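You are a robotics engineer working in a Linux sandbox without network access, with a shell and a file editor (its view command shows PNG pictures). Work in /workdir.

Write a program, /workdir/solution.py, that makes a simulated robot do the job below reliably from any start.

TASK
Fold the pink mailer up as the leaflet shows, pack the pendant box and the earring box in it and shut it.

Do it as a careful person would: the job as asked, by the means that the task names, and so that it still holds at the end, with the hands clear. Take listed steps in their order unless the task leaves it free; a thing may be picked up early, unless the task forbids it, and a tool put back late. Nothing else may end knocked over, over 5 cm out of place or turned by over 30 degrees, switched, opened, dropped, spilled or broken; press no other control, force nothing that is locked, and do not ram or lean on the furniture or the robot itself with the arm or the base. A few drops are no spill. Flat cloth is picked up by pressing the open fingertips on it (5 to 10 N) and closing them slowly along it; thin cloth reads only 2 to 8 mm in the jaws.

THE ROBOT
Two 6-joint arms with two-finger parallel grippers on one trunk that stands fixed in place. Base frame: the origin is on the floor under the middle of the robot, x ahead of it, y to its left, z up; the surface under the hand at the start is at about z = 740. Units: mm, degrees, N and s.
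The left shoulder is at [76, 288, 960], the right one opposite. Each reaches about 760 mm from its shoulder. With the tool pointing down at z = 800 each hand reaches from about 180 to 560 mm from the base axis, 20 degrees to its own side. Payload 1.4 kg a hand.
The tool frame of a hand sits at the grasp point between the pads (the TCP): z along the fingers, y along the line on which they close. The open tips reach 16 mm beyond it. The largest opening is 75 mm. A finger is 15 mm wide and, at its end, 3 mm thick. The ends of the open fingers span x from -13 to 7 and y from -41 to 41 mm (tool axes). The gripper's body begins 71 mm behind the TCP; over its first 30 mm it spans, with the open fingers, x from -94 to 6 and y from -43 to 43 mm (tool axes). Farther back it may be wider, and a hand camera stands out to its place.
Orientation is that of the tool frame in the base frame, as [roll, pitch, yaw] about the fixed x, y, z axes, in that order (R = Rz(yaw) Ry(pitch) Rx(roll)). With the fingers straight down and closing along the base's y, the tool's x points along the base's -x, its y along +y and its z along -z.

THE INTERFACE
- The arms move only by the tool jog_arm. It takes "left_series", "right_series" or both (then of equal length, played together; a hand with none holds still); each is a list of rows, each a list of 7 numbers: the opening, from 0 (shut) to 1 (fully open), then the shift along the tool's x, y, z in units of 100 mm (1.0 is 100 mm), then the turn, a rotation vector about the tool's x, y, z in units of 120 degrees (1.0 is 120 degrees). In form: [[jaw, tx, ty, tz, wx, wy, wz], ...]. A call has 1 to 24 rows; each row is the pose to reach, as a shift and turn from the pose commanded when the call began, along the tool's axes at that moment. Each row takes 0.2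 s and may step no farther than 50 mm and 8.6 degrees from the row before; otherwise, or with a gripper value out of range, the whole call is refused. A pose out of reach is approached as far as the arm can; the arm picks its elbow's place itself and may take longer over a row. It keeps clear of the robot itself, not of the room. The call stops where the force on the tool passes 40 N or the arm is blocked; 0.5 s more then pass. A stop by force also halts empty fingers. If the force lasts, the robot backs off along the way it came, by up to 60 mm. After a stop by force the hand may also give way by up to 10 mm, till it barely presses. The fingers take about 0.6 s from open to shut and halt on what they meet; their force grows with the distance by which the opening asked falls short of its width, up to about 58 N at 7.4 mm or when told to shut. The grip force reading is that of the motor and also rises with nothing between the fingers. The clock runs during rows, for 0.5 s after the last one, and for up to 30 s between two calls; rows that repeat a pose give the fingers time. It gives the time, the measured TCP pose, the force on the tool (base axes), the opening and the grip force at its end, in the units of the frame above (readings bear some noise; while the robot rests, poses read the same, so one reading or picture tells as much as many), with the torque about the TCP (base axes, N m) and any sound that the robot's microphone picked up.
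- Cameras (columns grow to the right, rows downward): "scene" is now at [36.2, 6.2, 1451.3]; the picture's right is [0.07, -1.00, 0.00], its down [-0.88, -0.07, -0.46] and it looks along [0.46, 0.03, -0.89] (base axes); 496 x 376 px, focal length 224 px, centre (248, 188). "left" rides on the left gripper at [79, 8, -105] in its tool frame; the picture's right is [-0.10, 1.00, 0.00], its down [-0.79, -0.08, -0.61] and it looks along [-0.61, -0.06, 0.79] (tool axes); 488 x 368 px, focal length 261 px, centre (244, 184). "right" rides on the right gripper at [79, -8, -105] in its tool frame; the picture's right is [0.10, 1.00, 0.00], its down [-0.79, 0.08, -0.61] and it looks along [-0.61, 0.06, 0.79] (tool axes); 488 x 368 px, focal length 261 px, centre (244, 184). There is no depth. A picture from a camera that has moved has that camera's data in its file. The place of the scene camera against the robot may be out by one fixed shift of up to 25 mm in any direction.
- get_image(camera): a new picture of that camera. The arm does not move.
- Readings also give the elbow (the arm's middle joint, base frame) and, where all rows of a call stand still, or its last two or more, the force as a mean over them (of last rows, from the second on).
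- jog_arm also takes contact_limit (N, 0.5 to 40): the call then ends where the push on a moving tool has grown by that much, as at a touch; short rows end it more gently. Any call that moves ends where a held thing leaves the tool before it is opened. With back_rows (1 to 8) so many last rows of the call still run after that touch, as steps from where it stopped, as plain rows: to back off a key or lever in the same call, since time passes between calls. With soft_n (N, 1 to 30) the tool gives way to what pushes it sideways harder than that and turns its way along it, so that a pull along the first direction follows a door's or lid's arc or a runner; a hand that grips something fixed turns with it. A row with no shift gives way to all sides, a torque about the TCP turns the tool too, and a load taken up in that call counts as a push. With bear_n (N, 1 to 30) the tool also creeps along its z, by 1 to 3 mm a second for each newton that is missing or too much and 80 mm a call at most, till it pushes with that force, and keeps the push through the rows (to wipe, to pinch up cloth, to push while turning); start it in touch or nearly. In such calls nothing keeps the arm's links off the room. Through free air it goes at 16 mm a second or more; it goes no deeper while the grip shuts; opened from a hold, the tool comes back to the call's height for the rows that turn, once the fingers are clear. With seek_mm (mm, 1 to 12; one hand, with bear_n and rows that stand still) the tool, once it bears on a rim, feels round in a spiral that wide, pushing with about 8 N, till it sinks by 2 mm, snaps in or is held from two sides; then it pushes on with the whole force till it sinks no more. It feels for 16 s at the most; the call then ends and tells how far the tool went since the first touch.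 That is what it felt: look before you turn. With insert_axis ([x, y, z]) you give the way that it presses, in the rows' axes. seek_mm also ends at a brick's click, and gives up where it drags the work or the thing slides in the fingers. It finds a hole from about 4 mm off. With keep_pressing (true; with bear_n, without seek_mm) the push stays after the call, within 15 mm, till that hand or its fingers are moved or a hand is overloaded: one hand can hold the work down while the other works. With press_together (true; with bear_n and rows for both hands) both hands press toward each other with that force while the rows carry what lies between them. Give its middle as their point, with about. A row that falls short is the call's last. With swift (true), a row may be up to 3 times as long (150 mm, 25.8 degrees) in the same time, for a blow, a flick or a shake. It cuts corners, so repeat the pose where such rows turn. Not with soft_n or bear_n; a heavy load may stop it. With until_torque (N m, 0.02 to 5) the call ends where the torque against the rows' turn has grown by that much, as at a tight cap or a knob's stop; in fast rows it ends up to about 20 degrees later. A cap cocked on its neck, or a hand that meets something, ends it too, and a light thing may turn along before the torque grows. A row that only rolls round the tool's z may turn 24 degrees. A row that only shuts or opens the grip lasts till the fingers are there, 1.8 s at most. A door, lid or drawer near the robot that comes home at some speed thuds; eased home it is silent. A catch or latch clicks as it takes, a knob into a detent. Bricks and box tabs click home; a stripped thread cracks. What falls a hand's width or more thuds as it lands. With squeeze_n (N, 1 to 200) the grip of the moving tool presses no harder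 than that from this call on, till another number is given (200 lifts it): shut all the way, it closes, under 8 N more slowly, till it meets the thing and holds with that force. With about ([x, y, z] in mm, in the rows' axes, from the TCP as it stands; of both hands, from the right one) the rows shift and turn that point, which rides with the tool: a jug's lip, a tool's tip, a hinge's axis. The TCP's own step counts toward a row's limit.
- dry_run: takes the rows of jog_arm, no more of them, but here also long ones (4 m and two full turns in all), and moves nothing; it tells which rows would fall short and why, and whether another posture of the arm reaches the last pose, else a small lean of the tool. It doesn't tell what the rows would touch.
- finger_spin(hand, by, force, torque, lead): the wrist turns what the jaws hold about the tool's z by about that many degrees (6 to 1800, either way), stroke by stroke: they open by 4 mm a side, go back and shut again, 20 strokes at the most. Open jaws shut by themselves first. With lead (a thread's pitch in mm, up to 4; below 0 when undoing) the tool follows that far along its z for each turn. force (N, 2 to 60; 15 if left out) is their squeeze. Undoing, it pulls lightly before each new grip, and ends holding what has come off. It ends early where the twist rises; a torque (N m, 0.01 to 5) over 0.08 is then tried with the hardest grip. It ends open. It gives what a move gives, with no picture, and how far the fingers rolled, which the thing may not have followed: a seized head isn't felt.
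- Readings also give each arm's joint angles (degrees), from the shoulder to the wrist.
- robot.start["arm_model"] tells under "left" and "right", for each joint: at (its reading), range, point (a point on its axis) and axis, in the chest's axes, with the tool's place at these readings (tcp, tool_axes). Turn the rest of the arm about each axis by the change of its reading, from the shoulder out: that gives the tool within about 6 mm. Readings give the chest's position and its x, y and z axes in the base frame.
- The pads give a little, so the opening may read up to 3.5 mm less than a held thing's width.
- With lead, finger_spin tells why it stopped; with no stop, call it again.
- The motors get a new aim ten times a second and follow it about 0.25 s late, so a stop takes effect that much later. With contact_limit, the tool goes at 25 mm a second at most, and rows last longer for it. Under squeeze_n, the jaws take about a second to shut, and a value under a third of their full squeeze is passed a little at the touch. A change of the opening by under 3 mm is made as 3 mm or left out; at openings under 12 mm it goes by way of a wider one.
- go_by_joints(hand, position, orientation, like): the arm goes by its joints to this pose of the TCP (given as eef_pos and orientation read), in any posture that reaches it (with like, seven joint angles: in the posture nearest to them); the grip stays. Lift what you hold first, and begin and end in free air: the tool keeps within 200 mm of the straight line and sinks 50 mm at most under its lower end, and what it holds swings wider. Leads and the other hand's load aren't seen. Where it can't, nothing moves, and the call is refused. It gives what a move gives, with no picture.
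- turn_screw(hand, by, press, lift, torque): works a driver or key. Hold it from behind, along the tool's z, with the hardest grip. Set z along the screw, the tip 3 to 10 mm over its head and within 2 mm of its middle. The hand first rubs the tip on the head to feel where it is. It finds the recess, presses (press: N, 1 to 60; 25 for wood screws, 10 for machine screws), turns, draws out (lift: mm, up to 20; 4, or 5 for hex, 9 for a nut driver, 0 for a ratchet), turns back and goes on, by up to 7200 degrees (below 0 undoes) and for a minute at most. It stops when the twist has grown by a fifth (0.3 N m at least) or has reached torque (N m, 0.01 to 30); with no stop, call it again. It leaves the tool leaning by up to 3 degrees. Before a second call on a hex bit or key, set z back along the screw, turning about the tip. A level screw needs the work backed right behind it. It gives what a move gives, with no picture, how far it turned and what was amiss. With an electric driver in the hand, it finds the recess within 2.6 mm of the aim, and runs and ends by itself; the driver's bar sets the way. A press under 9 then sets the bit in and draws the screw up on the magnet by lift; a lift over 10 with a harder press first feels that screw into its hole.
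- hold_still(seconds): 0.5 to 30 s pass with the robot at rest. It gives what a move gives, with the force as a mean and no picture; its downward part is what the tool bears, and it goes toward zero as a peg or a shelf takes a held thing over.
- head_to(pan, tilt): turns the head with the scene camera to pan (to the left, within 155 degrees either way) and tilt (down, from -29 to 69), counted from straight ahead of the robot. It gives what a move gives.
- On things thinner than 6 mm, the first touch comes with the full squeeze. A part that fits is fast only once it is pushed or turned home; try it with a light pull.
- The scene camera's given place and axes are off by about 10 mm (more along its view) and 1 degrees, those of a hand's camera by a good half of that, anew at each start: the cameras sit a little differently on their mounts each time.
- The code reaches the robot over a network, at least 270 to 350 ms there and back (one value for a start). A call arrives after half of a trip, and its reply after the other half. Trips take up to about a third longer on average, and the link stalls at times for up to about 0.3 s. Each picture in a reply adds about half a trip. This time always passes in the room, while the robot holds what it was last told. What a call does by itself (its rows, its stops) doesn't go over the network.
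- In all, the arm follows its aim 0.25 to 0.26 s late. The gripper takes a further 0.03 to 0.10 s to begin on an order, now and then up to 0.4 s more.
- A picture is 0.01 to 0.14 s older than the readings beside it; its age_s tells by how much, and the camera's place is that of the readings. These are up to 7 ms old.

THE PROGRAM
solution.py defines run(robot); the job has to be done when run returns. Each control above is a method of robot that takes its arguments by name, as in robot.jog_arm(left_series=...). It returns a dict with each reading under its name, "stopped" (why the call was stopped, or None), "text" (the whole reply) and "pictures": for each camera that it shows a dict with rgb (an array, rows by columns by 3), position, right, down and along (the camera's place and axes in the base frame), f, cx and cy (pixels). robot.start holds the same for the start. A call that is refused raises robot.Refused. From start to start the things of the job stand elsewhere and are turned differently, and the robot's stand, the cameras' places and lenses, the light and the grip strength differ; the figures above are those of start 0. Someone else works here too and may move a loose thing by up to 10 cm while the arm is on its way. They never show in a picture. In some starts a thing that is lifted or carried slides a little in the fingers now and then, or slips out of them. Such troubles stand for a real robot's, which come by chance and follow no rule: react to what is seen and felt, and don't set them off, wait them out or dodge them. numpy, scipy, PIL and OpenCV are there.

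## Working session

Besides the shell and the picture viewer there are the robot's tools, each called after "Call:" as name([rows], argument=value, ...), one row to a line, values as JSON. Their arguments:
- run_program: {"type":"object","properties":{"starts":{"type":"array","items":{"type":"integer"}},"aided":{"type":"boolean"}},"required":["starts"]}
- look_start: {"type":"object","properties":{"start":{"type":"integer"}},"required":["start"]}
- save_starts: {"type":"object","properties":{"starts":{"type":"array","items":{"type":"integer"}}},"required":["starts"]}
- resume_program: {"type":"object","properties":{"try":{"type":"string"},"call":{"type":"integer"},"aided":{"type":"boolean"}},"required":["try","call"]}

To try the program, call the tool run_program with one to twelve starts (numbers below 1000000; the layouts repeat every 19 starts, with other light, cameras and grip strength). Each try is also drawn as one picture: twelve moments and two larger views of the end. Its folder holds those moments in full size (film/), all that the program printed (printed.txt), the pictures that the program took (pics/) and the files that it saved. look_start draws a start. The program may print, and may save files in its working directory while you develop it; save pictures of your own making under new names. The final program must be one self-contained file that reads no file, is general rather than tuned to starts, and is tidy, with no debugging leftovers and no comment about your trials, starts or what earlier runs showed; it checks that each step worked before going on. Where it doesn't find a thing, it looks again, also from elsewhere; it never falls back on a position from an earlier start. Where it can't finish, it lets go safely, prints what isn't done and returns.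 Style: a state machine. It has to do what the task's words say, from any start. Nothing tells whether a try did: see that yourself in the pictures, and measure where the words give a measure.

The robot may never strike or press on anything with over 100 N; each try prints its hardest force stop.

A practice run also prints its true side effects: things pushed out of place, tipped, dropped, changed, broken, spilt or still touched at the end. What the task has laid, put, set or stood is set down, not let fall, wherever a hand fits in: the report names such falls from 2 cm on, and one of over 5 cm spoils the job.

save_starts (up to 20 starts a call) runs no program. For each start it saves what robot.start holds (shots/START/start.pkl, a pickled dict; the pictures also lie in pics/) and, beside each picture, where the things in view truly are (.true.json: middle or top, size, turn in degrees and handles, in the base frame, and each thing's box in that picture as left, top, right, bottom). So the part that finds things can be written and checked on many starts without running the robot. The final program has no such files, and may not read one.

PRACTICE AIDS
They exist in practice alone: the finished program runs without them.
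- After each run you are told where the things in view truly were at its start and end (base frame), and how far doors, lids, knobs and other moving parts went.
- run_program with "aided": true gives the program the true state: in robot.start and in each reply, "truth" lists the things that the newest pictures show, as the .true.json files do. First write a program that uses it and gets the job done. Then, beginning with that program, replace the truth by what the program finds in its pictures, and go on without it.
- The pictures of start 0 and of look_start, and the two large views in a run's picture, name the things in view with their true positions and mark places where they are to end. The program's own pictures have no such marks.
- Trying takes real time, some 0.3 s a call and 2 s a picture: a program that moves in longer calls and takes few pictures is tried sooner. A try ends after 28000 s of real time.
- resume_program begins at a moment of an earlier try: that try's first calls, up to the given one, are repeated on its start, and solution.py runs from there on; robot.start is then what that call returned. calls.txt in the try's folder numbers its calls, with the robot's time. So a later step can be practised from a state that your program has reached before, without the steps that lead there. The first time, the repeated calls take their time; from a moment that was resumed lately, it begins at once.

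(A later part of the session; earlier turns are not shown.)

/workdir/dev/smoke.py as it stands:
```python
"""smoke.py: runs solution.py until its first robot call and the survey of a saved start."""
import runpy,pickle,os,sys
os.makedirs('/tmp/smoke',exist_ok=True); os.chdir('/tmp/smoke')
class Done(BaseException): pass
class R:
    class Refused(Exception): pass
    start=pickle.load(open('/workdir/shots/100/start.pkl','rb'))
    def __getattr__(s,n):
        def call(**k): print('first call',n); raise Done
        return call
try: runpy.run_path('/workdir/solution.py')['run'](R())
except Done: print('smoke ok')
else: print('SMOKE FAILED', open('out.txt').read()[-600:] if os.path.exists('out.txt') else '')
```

```bash
cd /workdir && sed -n 2,12p runs/136_start62/out.txt | cut -c1-150; echo ..; sed -n '/^35 /,$p' runs/136_start62/out.txt | cut -c1-130 | grep -v "^TEXT\|^idle"; echo == 64; sed -n '/^13 /,/^16 /p' runs/136_start64/out.txt | cut -c1-130; echo == 66;  sed -n '/^30 /,/^38 /p' runs/136_start66/out.txt | cut -c1-130| grep -v "^TEXT\|^idle"; echo == 67; sed -n '/^23 /,/^28 /p' runs/136_start67/out.txt | cut -c1-250
```

```text
cal 352.4 190.3 -33.3 gauge [-14.5 2.5 0.4] worst 2.0 edge 180.0 {'board': array([285., -168., -5.]), 'pendant box': array([282., -218., -3.]), 'earri
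2 move the mailer to work on the back wall [call 79 t 228 cpu 26]
look 0.212/65 0.285/56 0.189/77 at [314. 188. -3.] off [37.6 23.7 11. ] L=8(0)
!! ['inspect', 'look', 'look']
Could not see how the mailer stands: the mailer does not look as expected.
relocate 0.000/97 at [276. 163. -15.] off [-0.4 -0.6 -0.1]
look 0.000/55 0.000/75 0.000/41 at [276. 163. -14.] off [-0.7 -0.9 -0.1]
3 move the mailer to work on the back wall [call 103 t 291 cpu 38]
look 0.000/60 at [313. 197. 1.] off [-1.8 -1.6 -0.1]
4 hook the left lid wing [call 115 t 324 cpu 39]
grip l 72.9
..
35 hold the right rim [call 560 t 1399 cpu 109]
36 fold the left lid wing [call 570 t 1420 cpu 109]
look 0.000/37 0.000/38 at [406. 117. 10.] off [0.7 0.4 0.7] L=3 tf=58(55) lw=4 rw=102(97)
37 fold the left lid wing [call 592 t 1460 cpu 111]
grip l 6.6
look 0.000/29 0.000/39 at [406. 117. 10.] off [2.9 0.8 -0.5] tf=61(55) lw=95 rw=102(97)
38 lower the lid [call 612 t 1496 cpu 113]
lag 0.8
look 0.000/35 0.000/30 at [402. 118. 11.] off [-0.9 1.4 0.3] L=44 tf=57 lw=95 rw=102(97)
39 tuck the flap in [call 621 t 1520 cpu 116]
look 0.000/28 0.000/31 at [405. 118. 10.] off [0.3 0.7 -0. ] L=93 tf=85(88) lw=95 rw=102(95)
40 press the lid shut [call 644 t 1571 cpu 118]
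lag -0.5
look 0.000/26 0.000/27 at [404. 119. 11.] off [0.1 1.1 0.6] L=88(91) tf=88 lw=95 rw=102(95)
41 let go [call 653 t 1591 cpu 121]
look 0.000/28 0.000/26 at [404. 119. 11.] off [-0. 1. 0.3] L=85(91) tf=88 lw=95 rw=102(95)
42 stand clear [call 661 t 1605 cpu 122]
The mailer is folded, packed and shut.
END cpu 122 wall 1021 calls 662
== 64
13 fold the right front ear in [call 276 t 746 cpu 60]
glance 0.003/56 at [379. 196. 2.] off [-3. 4.9 0.4]
lag -2.9
look 0.000/80 0.000/66 at [378. 195. 1.] off [-4. 4.3 0.3] fw=89 bw=78 lbe=-32 lw=20 rfe=87 rbe=86
14 set the back wall upright [call 286 t 773 cpu 63]
glance 0.000/58 at [380. 195. 1.] off [-1.5 3.9 0.2]
lag -0.1
look at [380. 195. 1.] off [-1.5 3.9 0.2] fw=89 bw=89(79) lbe=-32 lw=20 rfe=87 rbe=86
!! ['inspect', 'look', 'look', 'swing']
Could not see how the mailer stands: the right hand finds no free way.
relocate 0.003/56 at [380. 195. 1.] off [-1. 4.5 0.6]
look 0.000/51 0.000/76 0.000/42 at [378. 194. 1.] off [-3. 4.2 0.3] fw=89 bw=92 lfe=-2 lbe=-33 lw=17 lwt=-2 rfe=87 rbe=89(84)
15 raise the right wall [call 308 t 842 cpu 87]
hold off left clasp [5.4 1.8 -1. ]
look 0.000/61 0.000/32 at [382. 195. 1.] off [-1.5 4.5 0.1] fw=88 bw=87 lfe=-2 lbe=-31 lw=17 lwt=-2 rfe=85 rbe=88(85) row=46 rwt=8
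16 roll the right wall [call 324 t 880 cpu 90]
== 66
30 fold the tuck flap [call 476 t 1192 cpu 89]
glance 0.070/2 at [410. 107. 3.] off [-6.2 0. 0.5]
grip r 2.0
look 0.000/39 0.000/32 at [417. 109. 3.] off [0.3 1.8 -0.2] L=-8 tf=61 lw=-3
31 fold the right lid wing [call 490 t 1229 cpu 91]
grip r 6.5
look 0.000/31 0.000/43 at [415. 108. 2.] off [-1.3 0.4 -0.5] L=-10(-7) tf=63(58) lw=-3 rw=99(95)
32 hold the right rim [call 511 t 1269 cpu 93]
33 fold the left lid wing [call 524 t 1292 cpu 93]
grip l 7.0
look 0.000/42 0.000/46 at [421. 112. 1.] off [1.1 0.5 -0.1] L=-6 tf=50 lw=98 rw=98(95)
34 hold the left wall [call 545 t 1331 cpu 95]
grip l 8.8
35 fold the tuck flap [call 555 t 1352 cpu 95]
grip r 2.0
hold off left wall [4.5 4.6 -0. ]
look 0.000/33 0.000/27 at [428. 120. 2.] off [0.1 1.4 -0.1] L=-2 tf=55 lw=98(89) rw=98
36 hold the right rim [call 569 t 1386 cpu 97]
37 lower the lid [call 579 t 1408 cpu 97]
glance 0.032/46 at [425. 119. 1.] off [-0.2 -1. 0.3]
lag 1.8
look 0.000/31 0.000/28 at [425. 120. 2.] off [-0.1 0. 0.5] L=44 tf=53 lw=97(89) rw=98(95)
38 tuck the flap in [call 591 t 1433 cpu 100]
== 67
23 pack the pendant box [call 394 t 1023 cpu 85]
hold off right wall [-3.8 3.9 -1.6]
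box pendant box [498.8 -100.1 -23.5 8. ] true [501.1 -96.3 757. ] -23.0 0 local [ 78.1 -210.4 17. ]
box pendant box [494. -103.3 -23.2 8. ] true [501.1 -96.3 757. ] -23.0 0 local [ 73.3 -213.6 17. ]
grip r 51.0
24 put the pendant box in [call 408 t 1056 cpu 86]
slip 0.0 [6.7 1.3 -5.2]
box pendant box [423.1 142.6 90.5 3. ] true [430.1 143.7 806. ] -89.0 5 local [6. 30. 12.]
TEXT 423 ["right hand out of reach, approached as far as the arm can: row 1 (row 1: the arm can't take that pose from this posture; short by 0.0 mm and 3.0 degre"]
right q [58. 63. 0. 59. 30. 120. 49.] from [58. 63. 59. 30. 120. 50.] to [58. 65. 60. 30. 119. 50.] at [412.0, 162.3, 779.3] F [3.1, 6.1, -1.0] rows 1
resync r [-1. 4.2 -9.2 7.4 -1.8 -0.6]
look 0.000/53 at [415. 117. -1.] off [-2.7 2.7 -0.7] L=-2 lw=-2
25 pack the pendant box [call 426 t 1089 cpu 88]
box pendant box [431.6 137.9 92. 3. ] true [430.1 139.7 752. ] -87.0 0 local [16.9 20.8 12. ]
box pendant box [439.3 139.2 90.9 3. ] true [430.1 139.7 752. ] -87.0 0 local [24.5 22.2 12. ]
grip r 51.0
26 put the pendant box in [call 440 t 1131 cpu 89]
slip -8.0 [-5.1 -0.7 0.3]
box pendant box [424.8 149.5 89.1 3. ] true [420.1 151.7 813. ] -90.0 0 local [6. 30. 12.]
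look 0.000/61 at [419. 121. -2.] off [-0.1 0.2 -0.6] L=-2 lw=-2
27 pack the pendant box [call 458 t 1155 cpu 89]
box pendant box [422.5 144.9 88. 3. ] true [420.1 146.7 752. ] -91.0 0 local [2.5 23.7 12. ]
28 pack the earring box [call 462 t 1172 cpu 90]
```

```bash
cd /workdir && ls runs | tail -5 && wc -l src/*.py && grep -n "def is_shut" -A 25 src/k_job.py
```

```text
136_start67
136_start68
136_start69
136_start70
136_start71
   128 src/a_geom.py
   226 src/b_arm.py
   105 src/c_mailer.py
   400 src/d_sight.py
   290 src/e_motion.py
   250 src/f_watch.py
   153 src/g_strokes.py
   188 src/h_holds.py
   306 src/i_folds.py
   157 src/j_pack.py
   316 src/k_job.py
     2 src/z_run.py
  2521 total
270:    def is_shut(self):
271-        return self.pressed and self.tucked() and self.mailer.folds["lid"] > 80
272-
273-    # -- actions
274-
275-    def prepare(self):
276-        self.survey()
277-        self.calibrate()
278-        self.calibrated = True
279-
280-    def inspect(self, hand):
281-        """Looks at the creases that are unsure. After a look that made no sense, all loose ones are, more each time."""
282-        slack, unsure = 25 * (self.attempts[LOOK] - 1), dict(self.unsure)
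283-        if self.mailer.folds["front wall"] > 75 and not (self.fixed or self.holds):
284-            unsure["front wall"] = 35, 95
285-        for name, fold in self.mailer.folds.items():
286-            if slack and name not in self.fixed:
287-                low, high = unsure.get(name, (fold, fold))
288-                unsure[name] = max(min(low, fold - slack), -45), min(max(high, fold + slack), 140)
289-        self.look(hand, unsure)
290-        self.unsure, self.attempts[LOOK] = None, 0
291-        self.creased |= self.attempts[CREASE] > 0 and self.mailer.folds["back wall"] > 90.5 - 3 * self.attempts[CREASE]
292-        for side in filter(self.latched, SIDE):
293-            self.fixed.update(side_wall(side) + ears(side))
294-        if all(map(self.latched, SIDE)):
295-            self.fixed.update(("front wall", "back wall"))
```

```bash
cd /workdir && cat src/k_job.py src/z_run.py
```

```text
# ---------------------------------------------------------------- the state machine

MOST_ATTEMPTS = 5
LOOK, CREASE = "see how the mailer stands", "crease the back wall"


@dataclass
class Station:
    """A part of the table where the arms reach a group of folds well."""
    name: str
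    x: tuple             # the least and the best distance ahead
    y: tuple             # the best and the most distance to the left
    depth: float         # the least distance from the table's edge
    room: float          # the least gap to the board and the boxes
    reach: float = 1e3   # the most distance from FAR_REACH

    def cost(self, x, y, front_edge):
        beyond = [self.x[0] - x, y - self.y[1], front_edge + self.depth - x,
                  np.hypot(x - FAR_REACH[0], y - FAR_REACH[1]) - self.reach]
        return ((x - self.x[1]) / 25) ** 2 + ((y - self.y[0]) / 60) ** 2 + sum((max(b, 0) / 4) ** 2 for b in beyond)


FAR_REACH = (30, -60)  # the right hand lifts the front wall only while the mailer is near enough to this point
NEAR = Station("the back wall", (285, 310), (190, 260), 85, 30)
FAR = Station("the front wall", (360, 385), (190, 250), 108, 30, 450)
RIGHT = Station("the right wall", (365, 385), (190, 240), 80, 45)
LEFT = Station("the left wall", (375, 390), (110, 135), 75, 25)
LAST = Station("the lid", (415, 425), (110, 160), 80, 25, 435)


@dataclass
class State:
    name: str
    hand: str                                    # the hand that acts
    act: Callable
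    outcome: dict = field(default_factory=dict)  # how the creases that it changes should stand afterwards
    alone: bool = False                          # the other hand has to let go first
    checked: bool = True                         # a look follows
    lets_go: bool = True                         # the hand that acts has to let go first


class Job(Packing):
    """Goes from state to state. Which one is due follows from what was last seen and felt, so a failed one recurs."""

    def __init__(self, robot):
        super().__init__(robot)
        self.calibrated = self.creased = self.pressed = self.finished = False
        self.tabs = dict.fromkeys(SIDE, 0)  # how many tabs of each side wall have clicked into their slots
        self.attempts = Counter()
        self.unsure, self.last_hand = None, "left"
        self.mishaps = Trouble, robot.Refused, ValueError  # the last, from a fit that has nothing to go on

    def run(self):
        while state := next(self.agenda(), None):
            self.attempts[state.name] += 1
            if self.attempts[state.name] > MOST_ATTEMPTS:
                return self.give_up(state)
            try:
                self.perform(state)
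            except self.mishaps as trouble:
                self.recover(state, trouble)
        print("The mailer is folded, packed and shut.")

    def perform(self, state):
        if state.checked:
            self.last_hand = state.hand
            self.unsure = {name: (min(angle, self.mailer.folds[name]) - 12, max(angle, self.mailer.folds[name]) + 12)
                           for name, angle in state.outcome.items() if name not in self.fixed}
        if self.calibrated and (state.alone or not self.holding(OTHER[state.hand])):
            self.clear(OTHER[state.hand])
        if state.lets_go:
            self.release(state.hand)
        state.act()
        self.mailer = self.mailer.folded(state.outcome)

    def recover(self, state, trouble):
        """Draws the hands that hold nothing out of the card, and checks where the mailer is.

        Where a state keeps failing, the holds are given up too, so that the mailer is placed and held anew.
        """
        print(f"Could not {state.name}: {trouble}.")
        free = [hand for hand in SIDE if not self.holding(hand)]
        steps = [partial(self.withdraw, hand) for hand in free if self.mailer and not self.arms[hand].load]
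        if isinstance(trouble, Crowded) or self.attempts[state.name] == 3:
            steps += [partial(self.park, hand) for hand in 2 * free]
        if self.attempts[state.name] == 3:
            steps += [partial(self.clear, hand) for hand in self.holds]
        if self.calibrated:
            steps.append(self.relocate)
            self.unsure = self.unsure or {}
        self.attempt(steps)

    def attempt(self, steps):
        for step in steps:
            with suppress(*self.mishaps):
                step()

    def withdraw(self, hand):
        arm, obstacles = self.arms[hand], self.obstacles(hand)
        for _ in range(2):
            if self.room(hand, arm.q[None], arm.opening, obstacles)[0] > 12:
                break
            aim = self.now(hand)
            self.move(least=2, **{hand: [aim]})
            self.grip(hand, min(OPEN, arm.opening + 16) if arm.opening > 2 else 0)
            aims = [aim.drawn_back(back, jaw=arm.jaw).moved(up * EZ) for back, up in ((45, 10), (25, 30), (0, 45))]
            postures = np.array([self.posture(hand, aim) for aim in aims])
            room = np.minimum(self.room(hand, postures, arm.jaw, obstacles), 3 * joint_margin(postures))
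            self.move(step=8, **{hand: [aims[np.argmax(np.minimum(room, 12) + [6, 3, 0])]]})

    def give_up(self, state):
        self.attempt([self.put_box_back] * bool(self.cargo) + [partial(self.clear, hand) for hand in 2 * list(SIDE)])
        undone = [] if all(map(self.latched, SIDE)) else ["the mailer is not folded up"]
        undone += [f"the {name} is not packed" for name in SLOTS if name not in self.packed]
        undone += ["the hands are not clear" if self.is_shut() else "the mailer is not shut"]
        print(f"Gave up trying to {state.name}; {', '.join(undone)}.")

    # -- which state is due

    def agenda(self):
        """The states that remain, in their order. Only the first is acted on before the list is drawn up anew."""
        if not self.calibrated:
            yield State("survey the table", "left", self.prepare, checked=False)
        if self.unsure is not None:
            hand = OTHER[self.last_hand] if self.holding(self.last_hand) else self.last_hand
            yield State(LOOK, hand, partial(self.inspect, hand), alone=self.attempts[LOOK] > 1, checked=False)
        for hand in filter(self.slipped, SIDE):
            yield State(f"loosen the {hand} hand's slipped hold", hand, partial(self.release, hand))
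        if not self.creased:
            yield from self.end_walls()
        for side in ("right", "left"):
            if not self.latched(side):
                yield from self.side(side)
        if len(self.packed) < len(SLOTS):
            yield from self.boxes()
        if not self.is_shut():
            yield from self.lid()
        if self.holds:
            hand = next(iter(self.holds))
            yield State("let go", hand, partial(self.release, hand), {"lid": 90})
        if not self.finished:
            yield State("stand clear", "left", self.finish, checked=False)

    def end_walls(self):
        folds = self.mailer.folds
        if folds["back wall"] < 52:
            yield from self.placed(NEAR)
            if folds["back wall"] < 28:
                if folds["left lid wing"] < 6:
                    yield State("hook the left lid wing", "left", partial(self.hook, "left", (180, 131.3), 90),
                                {"left lid wing": 11}, alone=True)
                yield State("lift the back wall", "left", self.lift_back_wall,
                            {"back wall": 42, "lid": 0, "left lid wing": 18}, alone=True)
            yield State("push the back wall up", "left", partial(self.push_back_wall, "left", deep=False),
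                        {"back wall": 70, "lid": 0}, alone=True)
        if folds["front wall"] < 28:
            yield from self.placed(FAR)
            if folds["right front ear"] < 6:
                yield State("hook the right front ear", "left", partial(self.hook, "left", (-80, -135), -90),
                            {"right front ear": 11}, alone=True)
            yield State("lift the front wall", "right", self.lift_front_wall,
                        {"front wall": 47, "right front ear": 18}, alone=True)
        if self.attempts[CREASE]:
            yield from self.placed(FAR)
        yield State(CREASE, "left", partial(self.push_back_wall, "left", deep=True),
                    {"back wall": 90, "lid": 0, "left back ear": -28, "right back ear": -28}, alone=True)

    def side(self, side):
        folds, other = self.mailer.folds, OTHER[side]
        if self.latched(other):
            yield from self.held(other, "wall")
        elif self.holding(other) != "clasp" or folds["front wall"] < 78:
            if folds[f"{side} outer wall"] < 5:
                yield from self.placed(RIGHT)
            yield State("clasp the front wall", other, partial(self.clasp, other), {"front wall": 89}, alone=True)
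        if folds[f"{side} outer wall"] < 28 and folds[f"{side} wall top"] + folds[f"{side} inner wall"] < 50:
            if folds[f"{side} lid wing"] > 8:
                yield State(f"open the {side} lid wing", side, partial(self.open_wing, side), {f"{side} lid wing": -5})
            for ear in ears(side):
                if folds[ear] < 78:
                    yield State(f"fold the {ear} in", side, partial(self.fold_ear, side, ear),
                                {ear: 84, "back wall": folds["back wall"] - 4 * ("back" in ear)})
            if not self.latched(other) and folds["back wall"] < 84:
                yield State("set the back wall upright", side, partial(self.nudge_back_wall, side), {"back wall": 89})
            if self.latched(other):
                yield from self.placed(LEFT)
            yield State(f"raise the {side} wall", side, partial(self.raise_side_wall, side),
                        dict(zip(side_wall(side), (46, 11, 11))))
        yield State(f"roll the {side} wall", side, partial(self.latch, side), dict.fromkeys(side_wall(side), 90))

    def boxes(self):
        yield from self.placed(LAST)
        if self.cargo:
            if abs(self.cargo.slip) > MOST_SLIP:
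                yield State(f"put the {self.cargo.name} back", self.cargo.hand, self.put_box_back,
                            alone=True, checked=False)
            yield State(f"put the {self.cargo.name} in", self.cargo.hand, self.put_box, alone=True)
        for name in SLOTS:
            if name not in self.packed:
                hand = "left" if name in self.blocks and self.blocks[name].y > self.mailer.y + 90 else "right"
                yield State(f"pack the {name}", hand, partial(self.take_box, hand, name), alone=True, checked=False)

    def lid(self):
        folds = self.mailer.folds
        if not self.holds:
            yield from self.placed(LAST)
        if not self.tucked() and (folds["tuck flap"] < 50 or folds["right lid wing"] < 83):
            yield from self.held("left", "wall")
            if folds["tuck flap"] < 50:
                yield State("fold the tuck flap", "right", partial(self.fold_tuck_flap, "right"),
                            {"lid": -6, "tuck flap": 57})
            yield State("fold the right lid wing", "right", partial(self.fold_wing, "right"),
                        {"lid": folds["lid"], "right lid wing": 92})
        yield from self.held("right", "rim")
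        if not self.tucked():
            if folds["left lid wing"] < 83:
                yield State("fold the left lid wing", "left", partial(self.fold_wing, "left"),
                            {"lid": folds["lid"], "left lid wing": 92})
            if folds["lid"] < 36:
                yield State("lower the lid", "left", partial(self.press_lid, "left", 84, 1.9), {"lid": 45})
            yield State("tuck the flap in", "left", partial(self.tuck_in, "left"), {"lid": 88, "tuck flap": 90})
        yield State("press the lid shut", "left", self.shut, {"lid": 90, "tuck flap": 90})

    def held(self, hand, kind):
        if self.holding(hand) != kind:
            take = self.take_wall if kind == "wall" else self.take_rim
            yield State(f"hold the {hand} {kind}", hand, partial(take, hand),
                        alone=self.holding(OTHER[hand]) != "clasp", checked=False)

    def placed(self, station):
        name, goal = f"move the mailer to work on {station.name}", self.best_place(station)
        askew = abs(wrap(self.mailer.yaw)) > 5
        gain = self.unfit(station, self.mailer) - self.unfit(station, goal)
        amiss = norm(goal.origin - self.mailer.origin) > 12 and gain > 4
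        if (askew or amiss) and self.attempts[name] < MOST_ATTEMPTS:
            sides = [side for side in ("right", "left") if self.latched(side) and not self.arms[side].load
                     and self.mailer.folds[f"{side} lid wing"] < 45]
            if sides:
                nearer = sides[-1 if self.mailer.y > 120 else 0]
                hand = next((side for side in sides if self.holding(side) == "wall"), nearer)
                yield from self.held(hand, "wall")
                yield State(name, hand, partial(self.drag, hand, goal), alone=True, lets_go=False)
            yield State(name, "left", partial(self.carry, goal), alone=True)

    def unfit(self, station, mailer):
        cramped = max(station.room - self.gap(mailer, SIZES), 0), max(14 - self.gap(mailer, ["leaflet"]), 0)
        return station.cost(mailer.x, mailer.y, self.front_edge) + sum((lack / 5) ** 2 for lack in cramped)

    def best_place(self, station):
        places = sorted(itertools.product(range(270, 480, 10), range(40, 290, 10)),
                        key=lambda place: station.cost(*place, self.front_edge))
        least, best = np.inf, None
        for place in itertools.takewhile(lambda place: station.cost(*place, self.front_edge) < least, places):
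            mailer = Mailer(*place, 0, self.mailer.folds)
            if (unfit := self.unfit(station, mailer)) < least:
                least, best = unfit, mailer
        return best

    def latched(self, side):
        return self.tabs[side] >= 2 and self.rolled(side)

    def rolled(self, side):
        outer, top, inner = (self.mailer.folds[name] for name in side_wall(side))
        return outer > 72 and top + inner > 144

    def tucked(self):
        """Left to itself the flap springs far back, so only behind the front wall does it stay bent in."""
        return self.mailer.folds["lid"] > 56 and self.mailer.folds["tuck flap"] > 80

    def is_shut(self):
        return self.pressed and self.tucked() and self.mailer.folds["lid"] > 80

    # -- actions

    def prepare(self):
        self.survey()
        self.calibrate()
        self.calibrated = True

    def inspect(self, hand):
        """Looks at the creases that are unsure. After a look that made no sense, all loose ones are, more each time."""
        slack, unsure = 25 * (self.attempts[LOOK] - 1), dict(self.unsure)
        if self.mailer.folds["front wall"] > 75 and not (self.fixed or self.holds):
            unsure["front wall"] = 35, 95
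        for name, fold in self.mailer.folds.items():
            if slack and name not in self.fixed:
                low, high = unsure.get(name, (fold, fold))
                unsure[name] = max(min(low, fold - slack), -45), min(max(high, fold + slack), 140)
        self.look(hand, unsure)
        self.unsure, self.attempts[LOOK] = None, 0
        self.creased |= self.attempts[CREASE] > 0 and self.mailer.folds["back wall"] > 90.5 - 3 * self.attempts[CREASE]
        for side in filter(self.latched, SIDE):
            self.fixed.update(side_wall(side) + ears(side))
        if all(map(self.latched, SIDE)):
            self.fixed.update(("front wall", "back wall"))
        self.mailer = self.mailer.folded(dict.fromkeys(self.fixed, 90))

    def latch(self, side):
        before = self.clicks - self.tabs[side] * self.rolled(side)
        self.unsure.update(zip(side_wall(side), ((0, 90), (0, 95), (0, 95))))
        try:
            self.roll_side_wall(side, self.rolled(side))
        finally:
            self.tabs[side] = self.clicks - before
        if self.tabs[side] < 2:
            raise Trouble(f"the tabs of the {side} wall have not clicked")
        self.unsure = {}

    def shut(self):
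        self.pressed = self.press_lid("left", 91, 8) < 4

    def finish(self):
        self.clear(*SIDE)
        self.finished = True


def run(robot):
    Job(robot).run()
```

```bash
cd /workdir && cp -r src old/src_136 && sed -i 's/self.tucked() and self.mailer.folds\["lid"\] > 80/self.tucked() and self.mailer.folds["lid"] > 76/' src/k_job.py && cat src/[a-y]_*.py src/z_run.py > solution.py && python3 dev/smoke.py; wc solution.py; grep -n "open(\|pickle\|truth\|print(" solution.py; head -40 solution.py
```

```text
first call jog_arm
smoke ok
  2521  16046 132884 solution.py
2265:        print("The mailer is folded, packed and shut.")
2284:        print(f"Could not {state.name}: {trouble}.")
2319:        print(f"Gave up trying to {state.name}; {', '.join(undone)}.")
"""Folds the pink mailer, packs the pendant box and the earring box in it, and shuts it.

Units are mm, degrees and N. "World" is the robot's base frame. The mailer's own frame has its
origin on the table under the middle of the base, X toward the lid, Y to the left and Z up.
"""
import itertools
import re
from collections import Counter
from contextlib import suppress
from dataclasses import dataclass, field, replace
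from functools import cached_property, partial
from typing import Callable

import cv2
import numpy as np
from scipy.linalg import block_diag
from scipy.ndimage import gaussian_filter1d
from scipy.optimize import least_squares
from scipy.spatial import cKDTree
from scipy.spatial.transform import Rotation

TABLE = 740.0
EX, EY, EZ = np.eye(3)
SIDE = {"left": 1, "right": -1}
OTHER = {"left": "right", "right": "left"}


class Trouble(Exception):
    """A step did not go as planned; the state machine looks again and decides anew."""


class Crowded(Trouble):
    """The arms are in each other's way."""


# ---------------------------------------------------------------- geometry

def sin(deg):
    return np.sin(np.radians(deg))
```

Call:
run_program(starts=[200,201,202,203,204,205,206,207,208,209], aided=false)

```text
start 200: the program ran to its end; ended at 1539 s after 620 calls; force stops 0; side effects: none; picture: runs/137_start200/film.png
truly, at the start (base frame, mm): pink mailer middle [434.0, 232.0, 741.0], turned -92.0 degrees; pendant box middle [509.0, -93.0, 757.0], turned -23.0 degrees; pink mailer inside top [438.0, 231.0, 743.0], turned -92.0 degrees; earring box middle [468.0, -189.0, 757.0], turned -23.0 degrees; pink mailer front wall middle [349.0, 234.0, 741.0], turned to 0.0 degrees (shut 90.0, open 0.0); pink mailer right front ear middle [347.0, 126.0, 741.0], turned to -0.0 degrees (shut 90.0, open 0.0); pink mailer right outer wall middle [430.0, 112.0, 741.0], turned to -0.0 degrees (shut 90.0, open 0.0); pink mailer right wall top middle [429.0, 77.0, 741.0], turned to 0.0 degrees (shut 90.0, open 0.0); pink mailer left front ear middle [354.0, 343.0, 741.0], turned to -0.0 degrees (shut 90.0, open 0.0); pink mailer right inner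 wall middle [428.0, 43.0, 741.0], turned to 0.0 degrees (shut 90.0, open 0.0); pink mailer back wall middle [520.0, 229.0, 741.0], turned to -0.0 degrees (shut 90.0, open 0.0); pink mailer right back ear middle [515.0, 120.0, 741.0], turned to 0.0 degrees (shut 90.0, open 0.0); pink mailer left outer wall middle [438.0, 351.0, 741.0], turned to -0.0 degrees (shut 90.0, open 0.0); pink mailer left wall top middle [439.0, 386.0, 741.0], turned to 0.0 degrees (shut 90.0, open 0.0); pink mailer left back ear middle [522.0, 338.0, 741.0], turned to 0.0 degrees (shut 90.0, open 0.0); pink mailer left inner wall middle [440.0, 421.0, 741.0], turned to 0.0 degrees (shut 90.0, open 0.0)
truly, at the end (base frame, mm): pink mailer left wall top middle [420.0, 204.0, 805.0], turned to 82.1 degrees (shut 90.0, open 0.0); pink mailer left outer wall middle [420.0, 208.0, 773.0], turned to 89.6 degrees (shut 90.0, open 0.0); pink mailer left inner wall middle [420.0, 201.0, 774.0], turned to 97.2 degrees (shut 90.0, open 0.0); pink mailer lid middle [422.0, 119.0, 802.0], turned to 91.3 degrees (shut 90.0, open 0.0); pink mailer front wall middle [368.0, 118.0, 773.0], turned to 89.3 degrees (shut 90.0, open 0.0); order board middle [489.0, -139.0, 744.0], turned -23.0 degrees; pink mailer right wall top middle [423.0, 34.0, 805.0], turned to 87.4 degrees (shut 90.0, open 0.0); pink mailer right inner wall middle [423.0, 37.0, 774.0], turned to 92.6 degrees (shut 90.0, open 0.0); pink mailer right outer wall middle [424.0, 31.0, 773.0], turned to 89.6 degrees (shut 90.0, open 0.0)
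truly, parts that move: pink mailer front wall turns from 90 (shut) to 0 (open) degrees: 0 at the start, 0 to 89.8 on the way, 89.3 at the end; pink mailer right front ear turns from 90 (shut) to 0 (open) degrees: -0 at the start, -0 to 160.9 on the way, 89.5 at the end; pink mailer right outer wall turns from 90 (shut) to 0 (open) degrees: -0 at the start, -0.6 to 90.4 on the way, 89.6 at the end; pink mailer right wall top turns from 90 (shut) to 0 (open) degrees: 0 at the start, -0.6 to 98.8 on the way, 87.4 at the end; pink mailer left front ear turns from 90 (shut) to 0 (open) degrees: -0 at the start, -1.5 to 165.9 on the way, 89.5 at the end; pink mailer right inner wall turns from 90 (shut) to 0 (open) degrees: 0 at the start, 0 to 107.4 on the way, 92.6 at the end; pink mailer back wall turns from 90 (shut) to 0 (open) degrees: -0 at the start, -0.1 to 162.4 on the way, 91 at the end; pink mailer right back ear turns from 90 (shut) to 0 (open) degrees: 0 at the start, -78.1 to 160.1 on the way, 89.5 at the end
The mailer is folded, packed and shut.

start 201: the program ran to its end; ended at 1464 s after 603 calls; force stops 1, the hardest at 40 N; side effects: none; picture: runs/137_start201/film.png
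truly, at the start (base frame, mm): pink mailer middle [300.0, 146.0, 741.0], turned -86.0 degrees; pendant box middle [386.0, -269.0, 757.0], turned 70.0 degrees; pink mailer inside top [304.0, 146.0, 743.0], turned -86.0 degrees; earring box middle [485.0, -305.0, 757.0], turned 70.0 degrees; pink mailer front wall middle [215.0, 139.0, 741.0], turned to 0.0 degrees (shut 90.0, open 0.0); pink mailer right front ear middle [225.0, 31.0, 741.0], turned to -0.0 degrees (shut 90.0, open 0.0); pink mailer right outer wall middle [310.0, 26.0, 741.0], turned to -0.0 degrees (shut 90.0, open 0.0); pink mailer right wall top middle [312.0, -9.0, 741.0], turned to 0.0 degrees (shut 90.0, open 0.0); pink mailer left front ear middle [208.0, 248.0, 741.0], turned to -0.0 degrees (shut 90.0, open 0.0); pink mailer back wall middle [386.0, 152.0, 741.0], turned to -0.0 degrees (shut 90.0, open 0.0); pink mailer right inner wall middle [315.0, -43.0, 741.0], turned to 0.0 degrees (shut 90.0, open 0.0); pink mailer right back ear middle [393.0, 44.0, 741.0], turned to 0.0 degrees (shut 90.0, open 0.0); pink mailer left outer wall middle [291.0, 265.0, 741.0], turned to -0.0 degrees (shut 90.0, open 0.0); pink mailer left wall top middle [288.0, 300.0, 741.0], turned to 0.0 degrees (shut 90.0, open 0.0); pink mailer left back ear middle [376.0, 261.0, 741.0], turned to 0.0 degrees (shut 90.0, open 0.0); order board middle [433.0, -286.0, 744.0], turned 70.0 degrees
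truly, at the end (base frame, mm): order board middle [433.0, -286.0, 744.0], turned 70.0 degrees; pink mailer left wall top middle [405.0, 208.0, 805.0], turned to 82.6 degrees (shut 90.0, open 0.0); pink mailer left outer wall middle [405.0, 211.0, 773.0], turned to 89.6 degrees (shut 90.0, open 0.0); pink mailer left inner wall middle [405.0, 204.0, 774.0], turned to 96.7 degrees (shut 90.0, open 0.0); pink mailer left lid wing middle [407.0, 197.0, 779.0], turned to 95.2 degrees (shut 90.0, open 0.0); pink mailer lid middle [409.0, 122.0, 802.0], turned to 91.4 degrees (shut 90.0, open 0.0); pink mailer front wall middle [354.0, 120.0, 773.0], turned to 89.4 degrees (shut 90.0, open 0.0); pink mailer tuck flap middle [357.0, 120.0, 772.0], turned to 88.2 degrees (shut 90.0, open 0.0); pink mailer back wall middle [462.0, 124.0, 773.0], turned to 91.0 degrees (shut 90.0, open 0.0); pink mailer right wall top middle [412.0, 37.0, 805.0], turned to 85.9 degrees (shut 90.0, open 0.0); pink mailer right inner wall middle [412.0, 41.0, 774.0], turned to 93.4 degrees (shut 90.0, open 0.0); pink mailer right outer wall middle [412.0, 34.0, 773.0], turned to 89.6 degrees (shut 90.0, open 0.0)
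truly, parts that move: pink mailer front wall turns from 90 (shut) to 0 (open) degrees: 0 at the start, 0 to 89.8 on the way, 89.4 at the end; pink mailer right front ear turns from 90 (shut) to 0 (open) degrees: -0 at the start, -0 to 163.8 on the way, 89.5 at the end; pink mailer right outer wall turns from 90 (shut) to 0 (open) degrees: -0 at the start, -0.7 to 90.4 on the way, 89.6 at the end; pink mailer right wall top turns from 90 (shut) to 0 (open) degrees: 0 at the start, -0.6 to 98.6 on the way, 85.9 at the end; pink mailer left front ear turns from 90 (shut) to 0 (open) degrees: -0 at the start, -1.5 to 167.7 on the way, 89.5 at the end; pink mailer back wall turns from 90 (shut) to 0 (open) degrees: -0 at the start, -0.1 to 162.6 on the way, 91 at the end; pink mailer right inner wall turns from 90 (shut) to 0 (open) degrees: 0 at the start, 0 to 111.1 on the way, 93.4 at the end; pink mailer right back ear turns from 90 (shut) to 0 (open) degrees: 0 at the start, -78.6 to 153 on the way, 89.5 at the end
Could not hook the right front ear: an arm stopped: stopped in row 4 (left hand): the force on the tool passed its limit at 40 N (the readings are from after the stop); the commanded pose is now the measured one.
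The mailer is folded, packed and shut.

start 202: the program ran to its end; ended at 256 s after 86 calls; force stops 0; side effects: none; picture: runs/137_start202/film.png
truly, at the start (base frame, mm): pink mailer middle [290.0, 248.0, 741.0], turned -66.0 degrees; pendant box middle [371.0, -163.0, 757.0], turned -172.0 degrees; pink mailer inside top [293.0, 249.0, 743.0], turned -66.0 degrees; earring box middle [357.0, -59.0, 757.0], turned -172.0 degrees; pink mailer back wall middle [368.0, 282.0, 741.0], turned to -0.0 degrees (shut 90.0, open 0.0); pink mailer front wall middle [212.0, 213.0, 741.0], turned to 0.0 degrees (shut 90.0, open 0.0); pink mailer right outer wall middle [338.0, 138.0, 741.0], turned to -0.0 degrees (shut 90.0, open 0.0); pink mailer right back ear middle [410.0, 182.0, 741.0], turned to 0.0 degrees (shut 90.0, open 0.0); pink mailer left outer wall middle [242.0, 358.0, 741.0], turned to -0.0 degrees (shut 90.0, open 0.0); pink mailer left back ear middle [323.0, 381.0, 741.0], turned to 0.0 degrees (shut 90.0, open 0.0); pink mailer right front ear middle [256.0, 114.0, 741.0], turned to -0.0 degrees (shut 90.0, open 0.0); pink mailer right wall top middle [352.0, 106.0, 741.0], turned to 0.0 degrees (shut 90.0, open 0.0); pink mailer lid middle [445.0, 315.0, 741.0], turned to -0.0 degrees (shut 90.0, open 0.0); pink mailer left wall top middle [228.0, 390.0, 741.0], turned to 0.0 degrees (shut 90.0, open 0.0); pink mailer right lid wing middle [485.0, 224.0, 741.0], turned to 0.0 degrees (shut 90.0, open 0.0); pink mailer right inner wall middle [365.0, 74.0, 741.0], turned to 0.0 degrees (shut 90.0, open 0.0)
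truly, at the end (base frame, mm): pink mailer middle [290.0, 248.0, 741.0], turned -66.0 degrees; pendant box middle [371.0, -163.0, 757.0], turned -172.0 degrees; pink mailer inside top [293.0, 249.0, 743.0], turned -66.0 degrees; earring box middle [357.0, -59.0, 757.0], turned -172.0 degrees; pink mailer left back ear middle [323.0, 381.0, 741.0], turned to 0.0 degrees (shut 90.0, open 0.0); pink mailer left lid wing middle [405.0, 407.0, 741.0], turned to 0.0 degrees (shut 90.0, open 0.0); pink mailer left outer wall middle [242.0, 358.0, 741.0], turned to -0.0 degrees (shut 90.0, open 0.0); pink mailer left wall top middle [228.0, 390.0, 741.0], turned to 0.0 degrees (shut 90.0, open 0.0); pink mailer left inner wall middle [214.0, 421.0, 741.0], turned to 0.0 degrees (shut 90.0, open 0.0); pink mailer back wall middle [368.0, 282.0, 741.0], turned to -0.0 degrees (shut 90.0, open 0.0); pink mailer lid middle [445.0, 315.0, 741.0], turned to -0.0 degrees (shut 90.0, open 0.0); pink mailer left front ear middle [169.0, 314.0, 741.0], turned to -0.0 degrees (shut 90.0, open 0.0); pink mailer tuck flap middle [519.0, 347.0, 741.0], turned to -0.0 degrees (shut 90.0, open 0.0); pink mailer front wall middle [212.0, 213.0, 741.0], turned to 0.0 degrees (shut 90.0, open 0.0); pink mailer right back ear middle [410.0, 182.0, 741.0], turned to 0.0 degrees (shut 90.0, open 0.0); pink mailer right lid wing middle [485.0, 224.0, 741.0], turned to 0.0 degrees (shut 90.0, open 0.0)
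truly, parts that move: pink mailer back wall turns from 90 (shut) to 0 (open) degrees: -0 at the start, -0 to -0 on the way, -0 at the end; pink mailer front wall turns from 90 (shut) to 0 (open) degrees: 0 at the start, 0 to 0 on the way, 0 at the end; pink mailer right outer wall turns from 90 (shut) to 0 (open) degrees: -0 at the start, -0 to -0 on the way, -0 at the end; pink mailer right back ear turns from 90 (shut) to 0 (open) degrees: 0 at the start, 0 to 0 on the way, 0 at the end; pink mailer left outer wall turns from 90 (shut) to 0 (open) degrees: -0 at the start, -0 to -0 on the way, -0 at the end; pink mailer left back ear turns from 90 (shut) to 0 (open) degrees: 0 at the start, 0 to 0 on the way, 0 at the end; pink mailer right front ear turns from 90 (shut) to 0 (open) degrees: -0 at the start, -0 to -0 on the way, -0 at the end; pink mailer right wall top turns from 90 (shut) to 0 (open) degrees: 0 at the start, 0 to 0 on the way, 0 at the end
Could not survey the table: the left hand fell short of its aim.
Could not survey the table: the left hand fell short of its aim.
Could not survey the table: the left hand fell short of its aim.
Could not survey the table: the left hand fell short of its aim.
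Could not survey the table: the left hand fell short of its aim.
Gave up trying to survey the table; the mailer is not folded up, the pendant box is not packed, the earring box is not packed, the mailer is not shut.

start 203: the program ran to its end; ended at 1428 s after 611 calls; force stops 0; side effects: none; picture: runs/137_start203/film.png
truly, at the start (base frame, mm): pink mailer middle [338.0, 166.0, 741.0], turned -113.0 degrees; pendant box middle [403.0, -161.0, 757.0], turned 126.0 degrees; pink mailer inside top [342.0, 164.0, 743.0], turned -113.0 degrees; earring box middle [487.0, -99.0, 757.0], turned 126.0 degrees; pink mailer front wall middle [260.0, 200.0, 741.0], turned to 0.0 degrees (shut 90.0, open 0.0); pink mailer left outer wall middle [386.0, 276.0, 741.0], turned to -0.0 degrees (shut 90.0, open 0.0); pink mailer left front ear middle [304.0, 299.0, 741.0], turned to -0.0 degrees (shut 90.0, open 0.0); pink mailer left wall top middle [400.0, 308.0, 741.0], turned to 0.0 degrees (shut 90.0, open 0.0); pink mailer back wall middle [417.0, 132.0, 741.0], turned to -0.0 degrees (shut 90.0, open 0.0); pink mailer left back ear middle [459.0, 232.0, 741.0], turned to 0.0 degrees (shut 90.0, open 0.0); pink mailer left inner wall middle [414.0, 339.0, 741.0], turned to 0.0 degrees (shut 90.0, open 0.0); pink mailer right front ear middle [218.0, 100.0, 741.0], turned to -0.0 degrees (shut 90.0, open 0.0); pink mailer right outer wall middle [291.0, 56.0, 741.0], turned to -0.0 degrees (shut 90.0, open 0.0); pink mailer right back ear middle [372.0, 33.0, 741.0], turned to 0.0 degrees (shut 90.0, open 0.0); pink mailer right wall top middle [277.0, 24.0, 741.0], turned to 0.0 degrees (shut 90.0, open 0.0); pink mailer lid middle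 [494.0, 98.0, 741.0], turned to -0.0 degrees (shut 90.0, open 0.0)
truly, at the end (base frame, mm): pink mailer left wall top middle [410.0, 206.0, 805.0], turned to 82.9 degrees (shut 90.0, open 0.0); pink mailer left outer wall middle [410.0, 210.0, 773.0], turned to 89.6 degrees (shut 90.0, open 0.0); pink mailer left inner wall middle [411.0, 203.0, 774.0], turned to 96.4 degrees (shut 90.0, open 0.0); pink mailer left lid wing middle [412.0, 197.0, 779.0], turned to 93.3 degrees (shut 90.0, open 0.0); pink mailer lid middle [418.0, 122.0, 802.0], turned to 91.3 degrees (shut 90.0, open 0.0); pink mailer front wall middle [363.0, 117.0, 773.0], turned to 89.4 degrees (shut 90.0, open 0.0); pink mailer tuck flap middle [366.0, 117.0, 772.0], turned to 88.2 degrees (shut 90.0, open 0.0); order board middle [443.0, -131.0, 744.0], turned 126.0 degrees; pink mailer back wall middle [471.0, 126.0, 773.0], turned to 91.0 degrees (shut 90.0, open 0.0); pink mailer right wall top middle [425.0, 37.0, 804.0], turned to 91.1 degrees (shut 90.0, open 0.0); pink mailer right inner wall middle [425.0, 40.0, 773.0], turned to 88.2 degrees (shut 90.0, open 0.0); pink mailer right outer wall middle [425.0, 33.0, 773.0], turned to 89.6 degrees (shut 90.0, open 0.0)
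truly, parts that move: pink mailer front wall turns from 90 (shut) to 0 (open) degrees: 0 at the start, 0 to 89.8 on the way, 89.4 at the end; pink mailer left outer wall turns from 90 (shut) to 0 (open) degrees: -0 at the start, -0 to 90.4 on the way, 89.6 at the end; pink mailer left front ear turns from 90 (shut) to 0 (open) degrees: -0 at the start, -1.5 to 167.3 on the way, 89.5 at the end; pink mailer left wall top turns from 90 (shut) to 0 (open) degrees: 0 at the start, -0.1 to 99.1 on the way, 82.9 at the end; pink mailer back wall turns from 90 (shut) to 0 (open) degrees: -0 at the start, -0.1 to 162.6 on the way, 91 at the end; pink mailer left back ear turns from 90 (shut) to 0 (open) degrees: 0 at the start, -78.7 to 170.3 on the way, 89.5 at the end; pink mailer left inner wall turns from 90 (shut) to 0 (open) degrees: 0 at the start, 0 to 109.9 on the way, 96.4 at the end; pink mailer right front ear turns from 90 (shut) to 0 (open) degrees: -0 at the start, -0 to 165.5 on the way, 89.5 at the end
The mailer is folded, packed and shut.

start 204: the program ran to its end; ended at 1613 s after 657 calls; force stops 1, the hardest at 40 N; side effects: none; picture: runs/137_start204/film.png
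truly, at the start (base frame, mm): pink mailer middle [287.0, 137.0, 741.0], turned -75.0 degrees; pendant box middle [486.0, -256.0, 757.0], turned -97.0 degrees; pink mailer inside top [291.0, 138.0, 743.0], turned -75.0 degrees; earring box middle [382.0, -243.0, 757.0], turned -97.0 degrees; pink mailer back wall middle [370.0, 160.0, 741.0], turned to -0.0 degrees (shut 90.0, open 0.0); pink mailer lid middle [451.0, 182.0, 741.0], turned to -0.0 degrees (shut 90.0, open 0.0); pink mailer left back ear middle [340.0, 264.0, 741.0], turned to 0.0 degrees (shut 90.0, open 0.0); pink mailer right back ear middle [396.0, 54.0, 741.0], turned to 0.0 degrees (shut 90.0, open 0.0); pink mailer left lid wing middle [425.0, 278.0, 741.0], turned to 0.0 degrees (shut 90.0, open 0.0); pink mailer left outer wall middle [256.0, 253.0, 741.0], turned to -0.0 degrees (shut 90.0, open 0.0); pink mailer right lid wing middle [477.0, 85.0, 741.0], turned to 0.0 degrees (shut 90.0, open 0.0); pink mailer right outer wall middle [318.0, 22.0, 741.0], turned to -0.0 degrees (shut 90.0, open 0.0); pink mailer front wall middle [205.0, 115.0, 741.0], turned to 0.0 degrees (shut 90.0, open 0.0); pink mailer left wall top middle [247.0, 287.0, 741.0], turned to 0.0 degrees (shut 90.0, open 0.0); pink mailer tuck flap middle [528.0, 202.0, 741.0], turned to -0.0 degrees (shut 90.0, open 0.0); pink mailer right wall top middle [327.0, -12.0, 741.0], turned to 0.0 degrees (shut 90.0, open 0.0)
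truly, at the end (base frame, mm): pink mailer left wall top middle [449.0, 217.0, 805.0], turned to 82.9 degrees (shut 90.0, open 0.0); order board middle [437.0, -250.0, 744.0], turned -97.0 degrees; pink mailer left outer wall middle [449.0, 220.0, 773.0], turned to 89.6 degrees (shut 90.0, open 0.0); pink mailer left lid wing middle [450.0, 206.0, 779.0], turned to 96.0 degrees (shut 90.0, open 0.0); pink mailer front wall middle [390.0, 135.0, 773.0], turned to 89.4 degrees (shut 90.0, open 0.0); pink mailer lid middle [445.0, 132.0, 802.0], turned to 91.3 degrees (shut 90.0, open 0.0); pink mailer back wall middle [498.0, 129.0, 773.0], turned to 90.9 degrees (shut 90.0, open 0.0); pink mailer right wall top middle [440.0, 47.0, 804.0], turned to 93.2 degrees (shut 90.0, open 0.0); pink mailer right inner wall middle [440.0, 50.0, 773.0], turned to 86.1 degrees (shut 90.0, open 0.0); pink mailer right outer wall middle [440.0, 43.0, 773.0], turned to 89.6 degrees (shut 90.0, open 0.0)
truly, parts that move: pink mailer back wall turns from 90 (shut) to 0 (open) degrees: -0 at the start, -0.1 to 162 on the way, 90.9 at the end; pink mailer lid turns from 90 (shut) to 0 (open) degrees: -0 at the start, -10.8 to 91.5 on the way, 91.3 at the end; pink mailer left back ear turns from 90 (shut) to 0 (open) degrees: 0 at the start, -76.9 to 168.9 on the way, 89.5 at the end; pink mailer right back ear turns from 90 (shut) to 0 (open) degrees: 0 at the start, -76.9 to 156.1 on the way, 89.5 at the end; pink mailer left lid wing turns from 90 (shut) to 0 (open) degrees: 0 at the start, -23.3 to 172 on the way, 96 at the end; pink mailer left outer wall turns from 90 (shut) to 0 (open) degrees: -0 at the start, -0 to 90.4 on the way, 89.6 at the end; pink mailer right lid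 wing turns from 90 (shut) to 0 (open) degrees: 0 at the start, -1.3 to 172 on the way, 95.5 at the end; pink mailer right outer wall turns from 90 (shut) to 0 (open) degrees: -0 at the start, -0.7 to 90.4 on the way, 89.6 at the end
Could not hook the left lid wing: an arm stopped: stopped in row 4 (left hand): the force on the tool passed its limit at 40 N (the readings are from after the stop); the commanded pose is now the measured one.
The mailer is folded, packed and shut.

start 205: the program ran to its end; ended at 1460 s after 594 calls; force stops 0; side effects: none; picture: runs/137_start205/film.png
truly, at the start (base frame, mm): pink mailer middle [313.0, 165.0, 741.0], turned -103.0 degrees; pendant box middle [444.0, -218.0, 757.0], turned -135.0 degrees; pink mailer inside top [316.0, 164.0, 743.0], turned -103.0 degrees; earring box middle [369.0, -144.0, 757.0], turned -135.0 degrees; pink mailer front wall middle [230.0, 184.0, 741.0], turned to 0.0 degrees (shut 90.0, open 0.0); pink mailer back wall middle [396.0, 145.0, 741.0], turned to -0.0 degrees (shut 90.0, open 0.0); pink mailer right outer wall middle [285.0, 48.0, 741.0], turned to -0.0 degrees (shut 90.0, open 0.0); pink mailer right front ear middle [205.0, 78.0, 741.0], turned to -0.0 degrees (shut 90.0, open 0.0); pink mailer right back ear middle [369.0, 39.0, 741.0], turned to 0.0 degrees (shut 90.0, open 0.0); pink mailer right wall top middle [277.0, 14.0, 741.0], turned to 0.0 degrees (shut 90.0, open 0.0); pink mailer left outer wall middle [341.0, 281.0, 741.0], turned to -0.0 degrees (shut 90.0, open 0.0); pink mailer left front ear middle [256.0, 290.0, 741.0], turned to -0.0 degrees (shut 90.0, open 0.0); pink mailer left back ear middle [420.0, 251.0, 741.0], turned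 to 0.0 degrees (shut 90.0, open 0.0); pink mailer right inner wall middle [269.0, -19.0, 741.0], turned to 0.0 degrees (shut 90.0, open 0.0); pink mailer lid middle [477.0, 125.0, 741.0], turned to -0.0 degrees (shut 90.0, open 0.0); pink mailer left wall top middle [349.0, 315.0, 741.0], turned to 0.0 degrees (shut 90.0, open 0.0)
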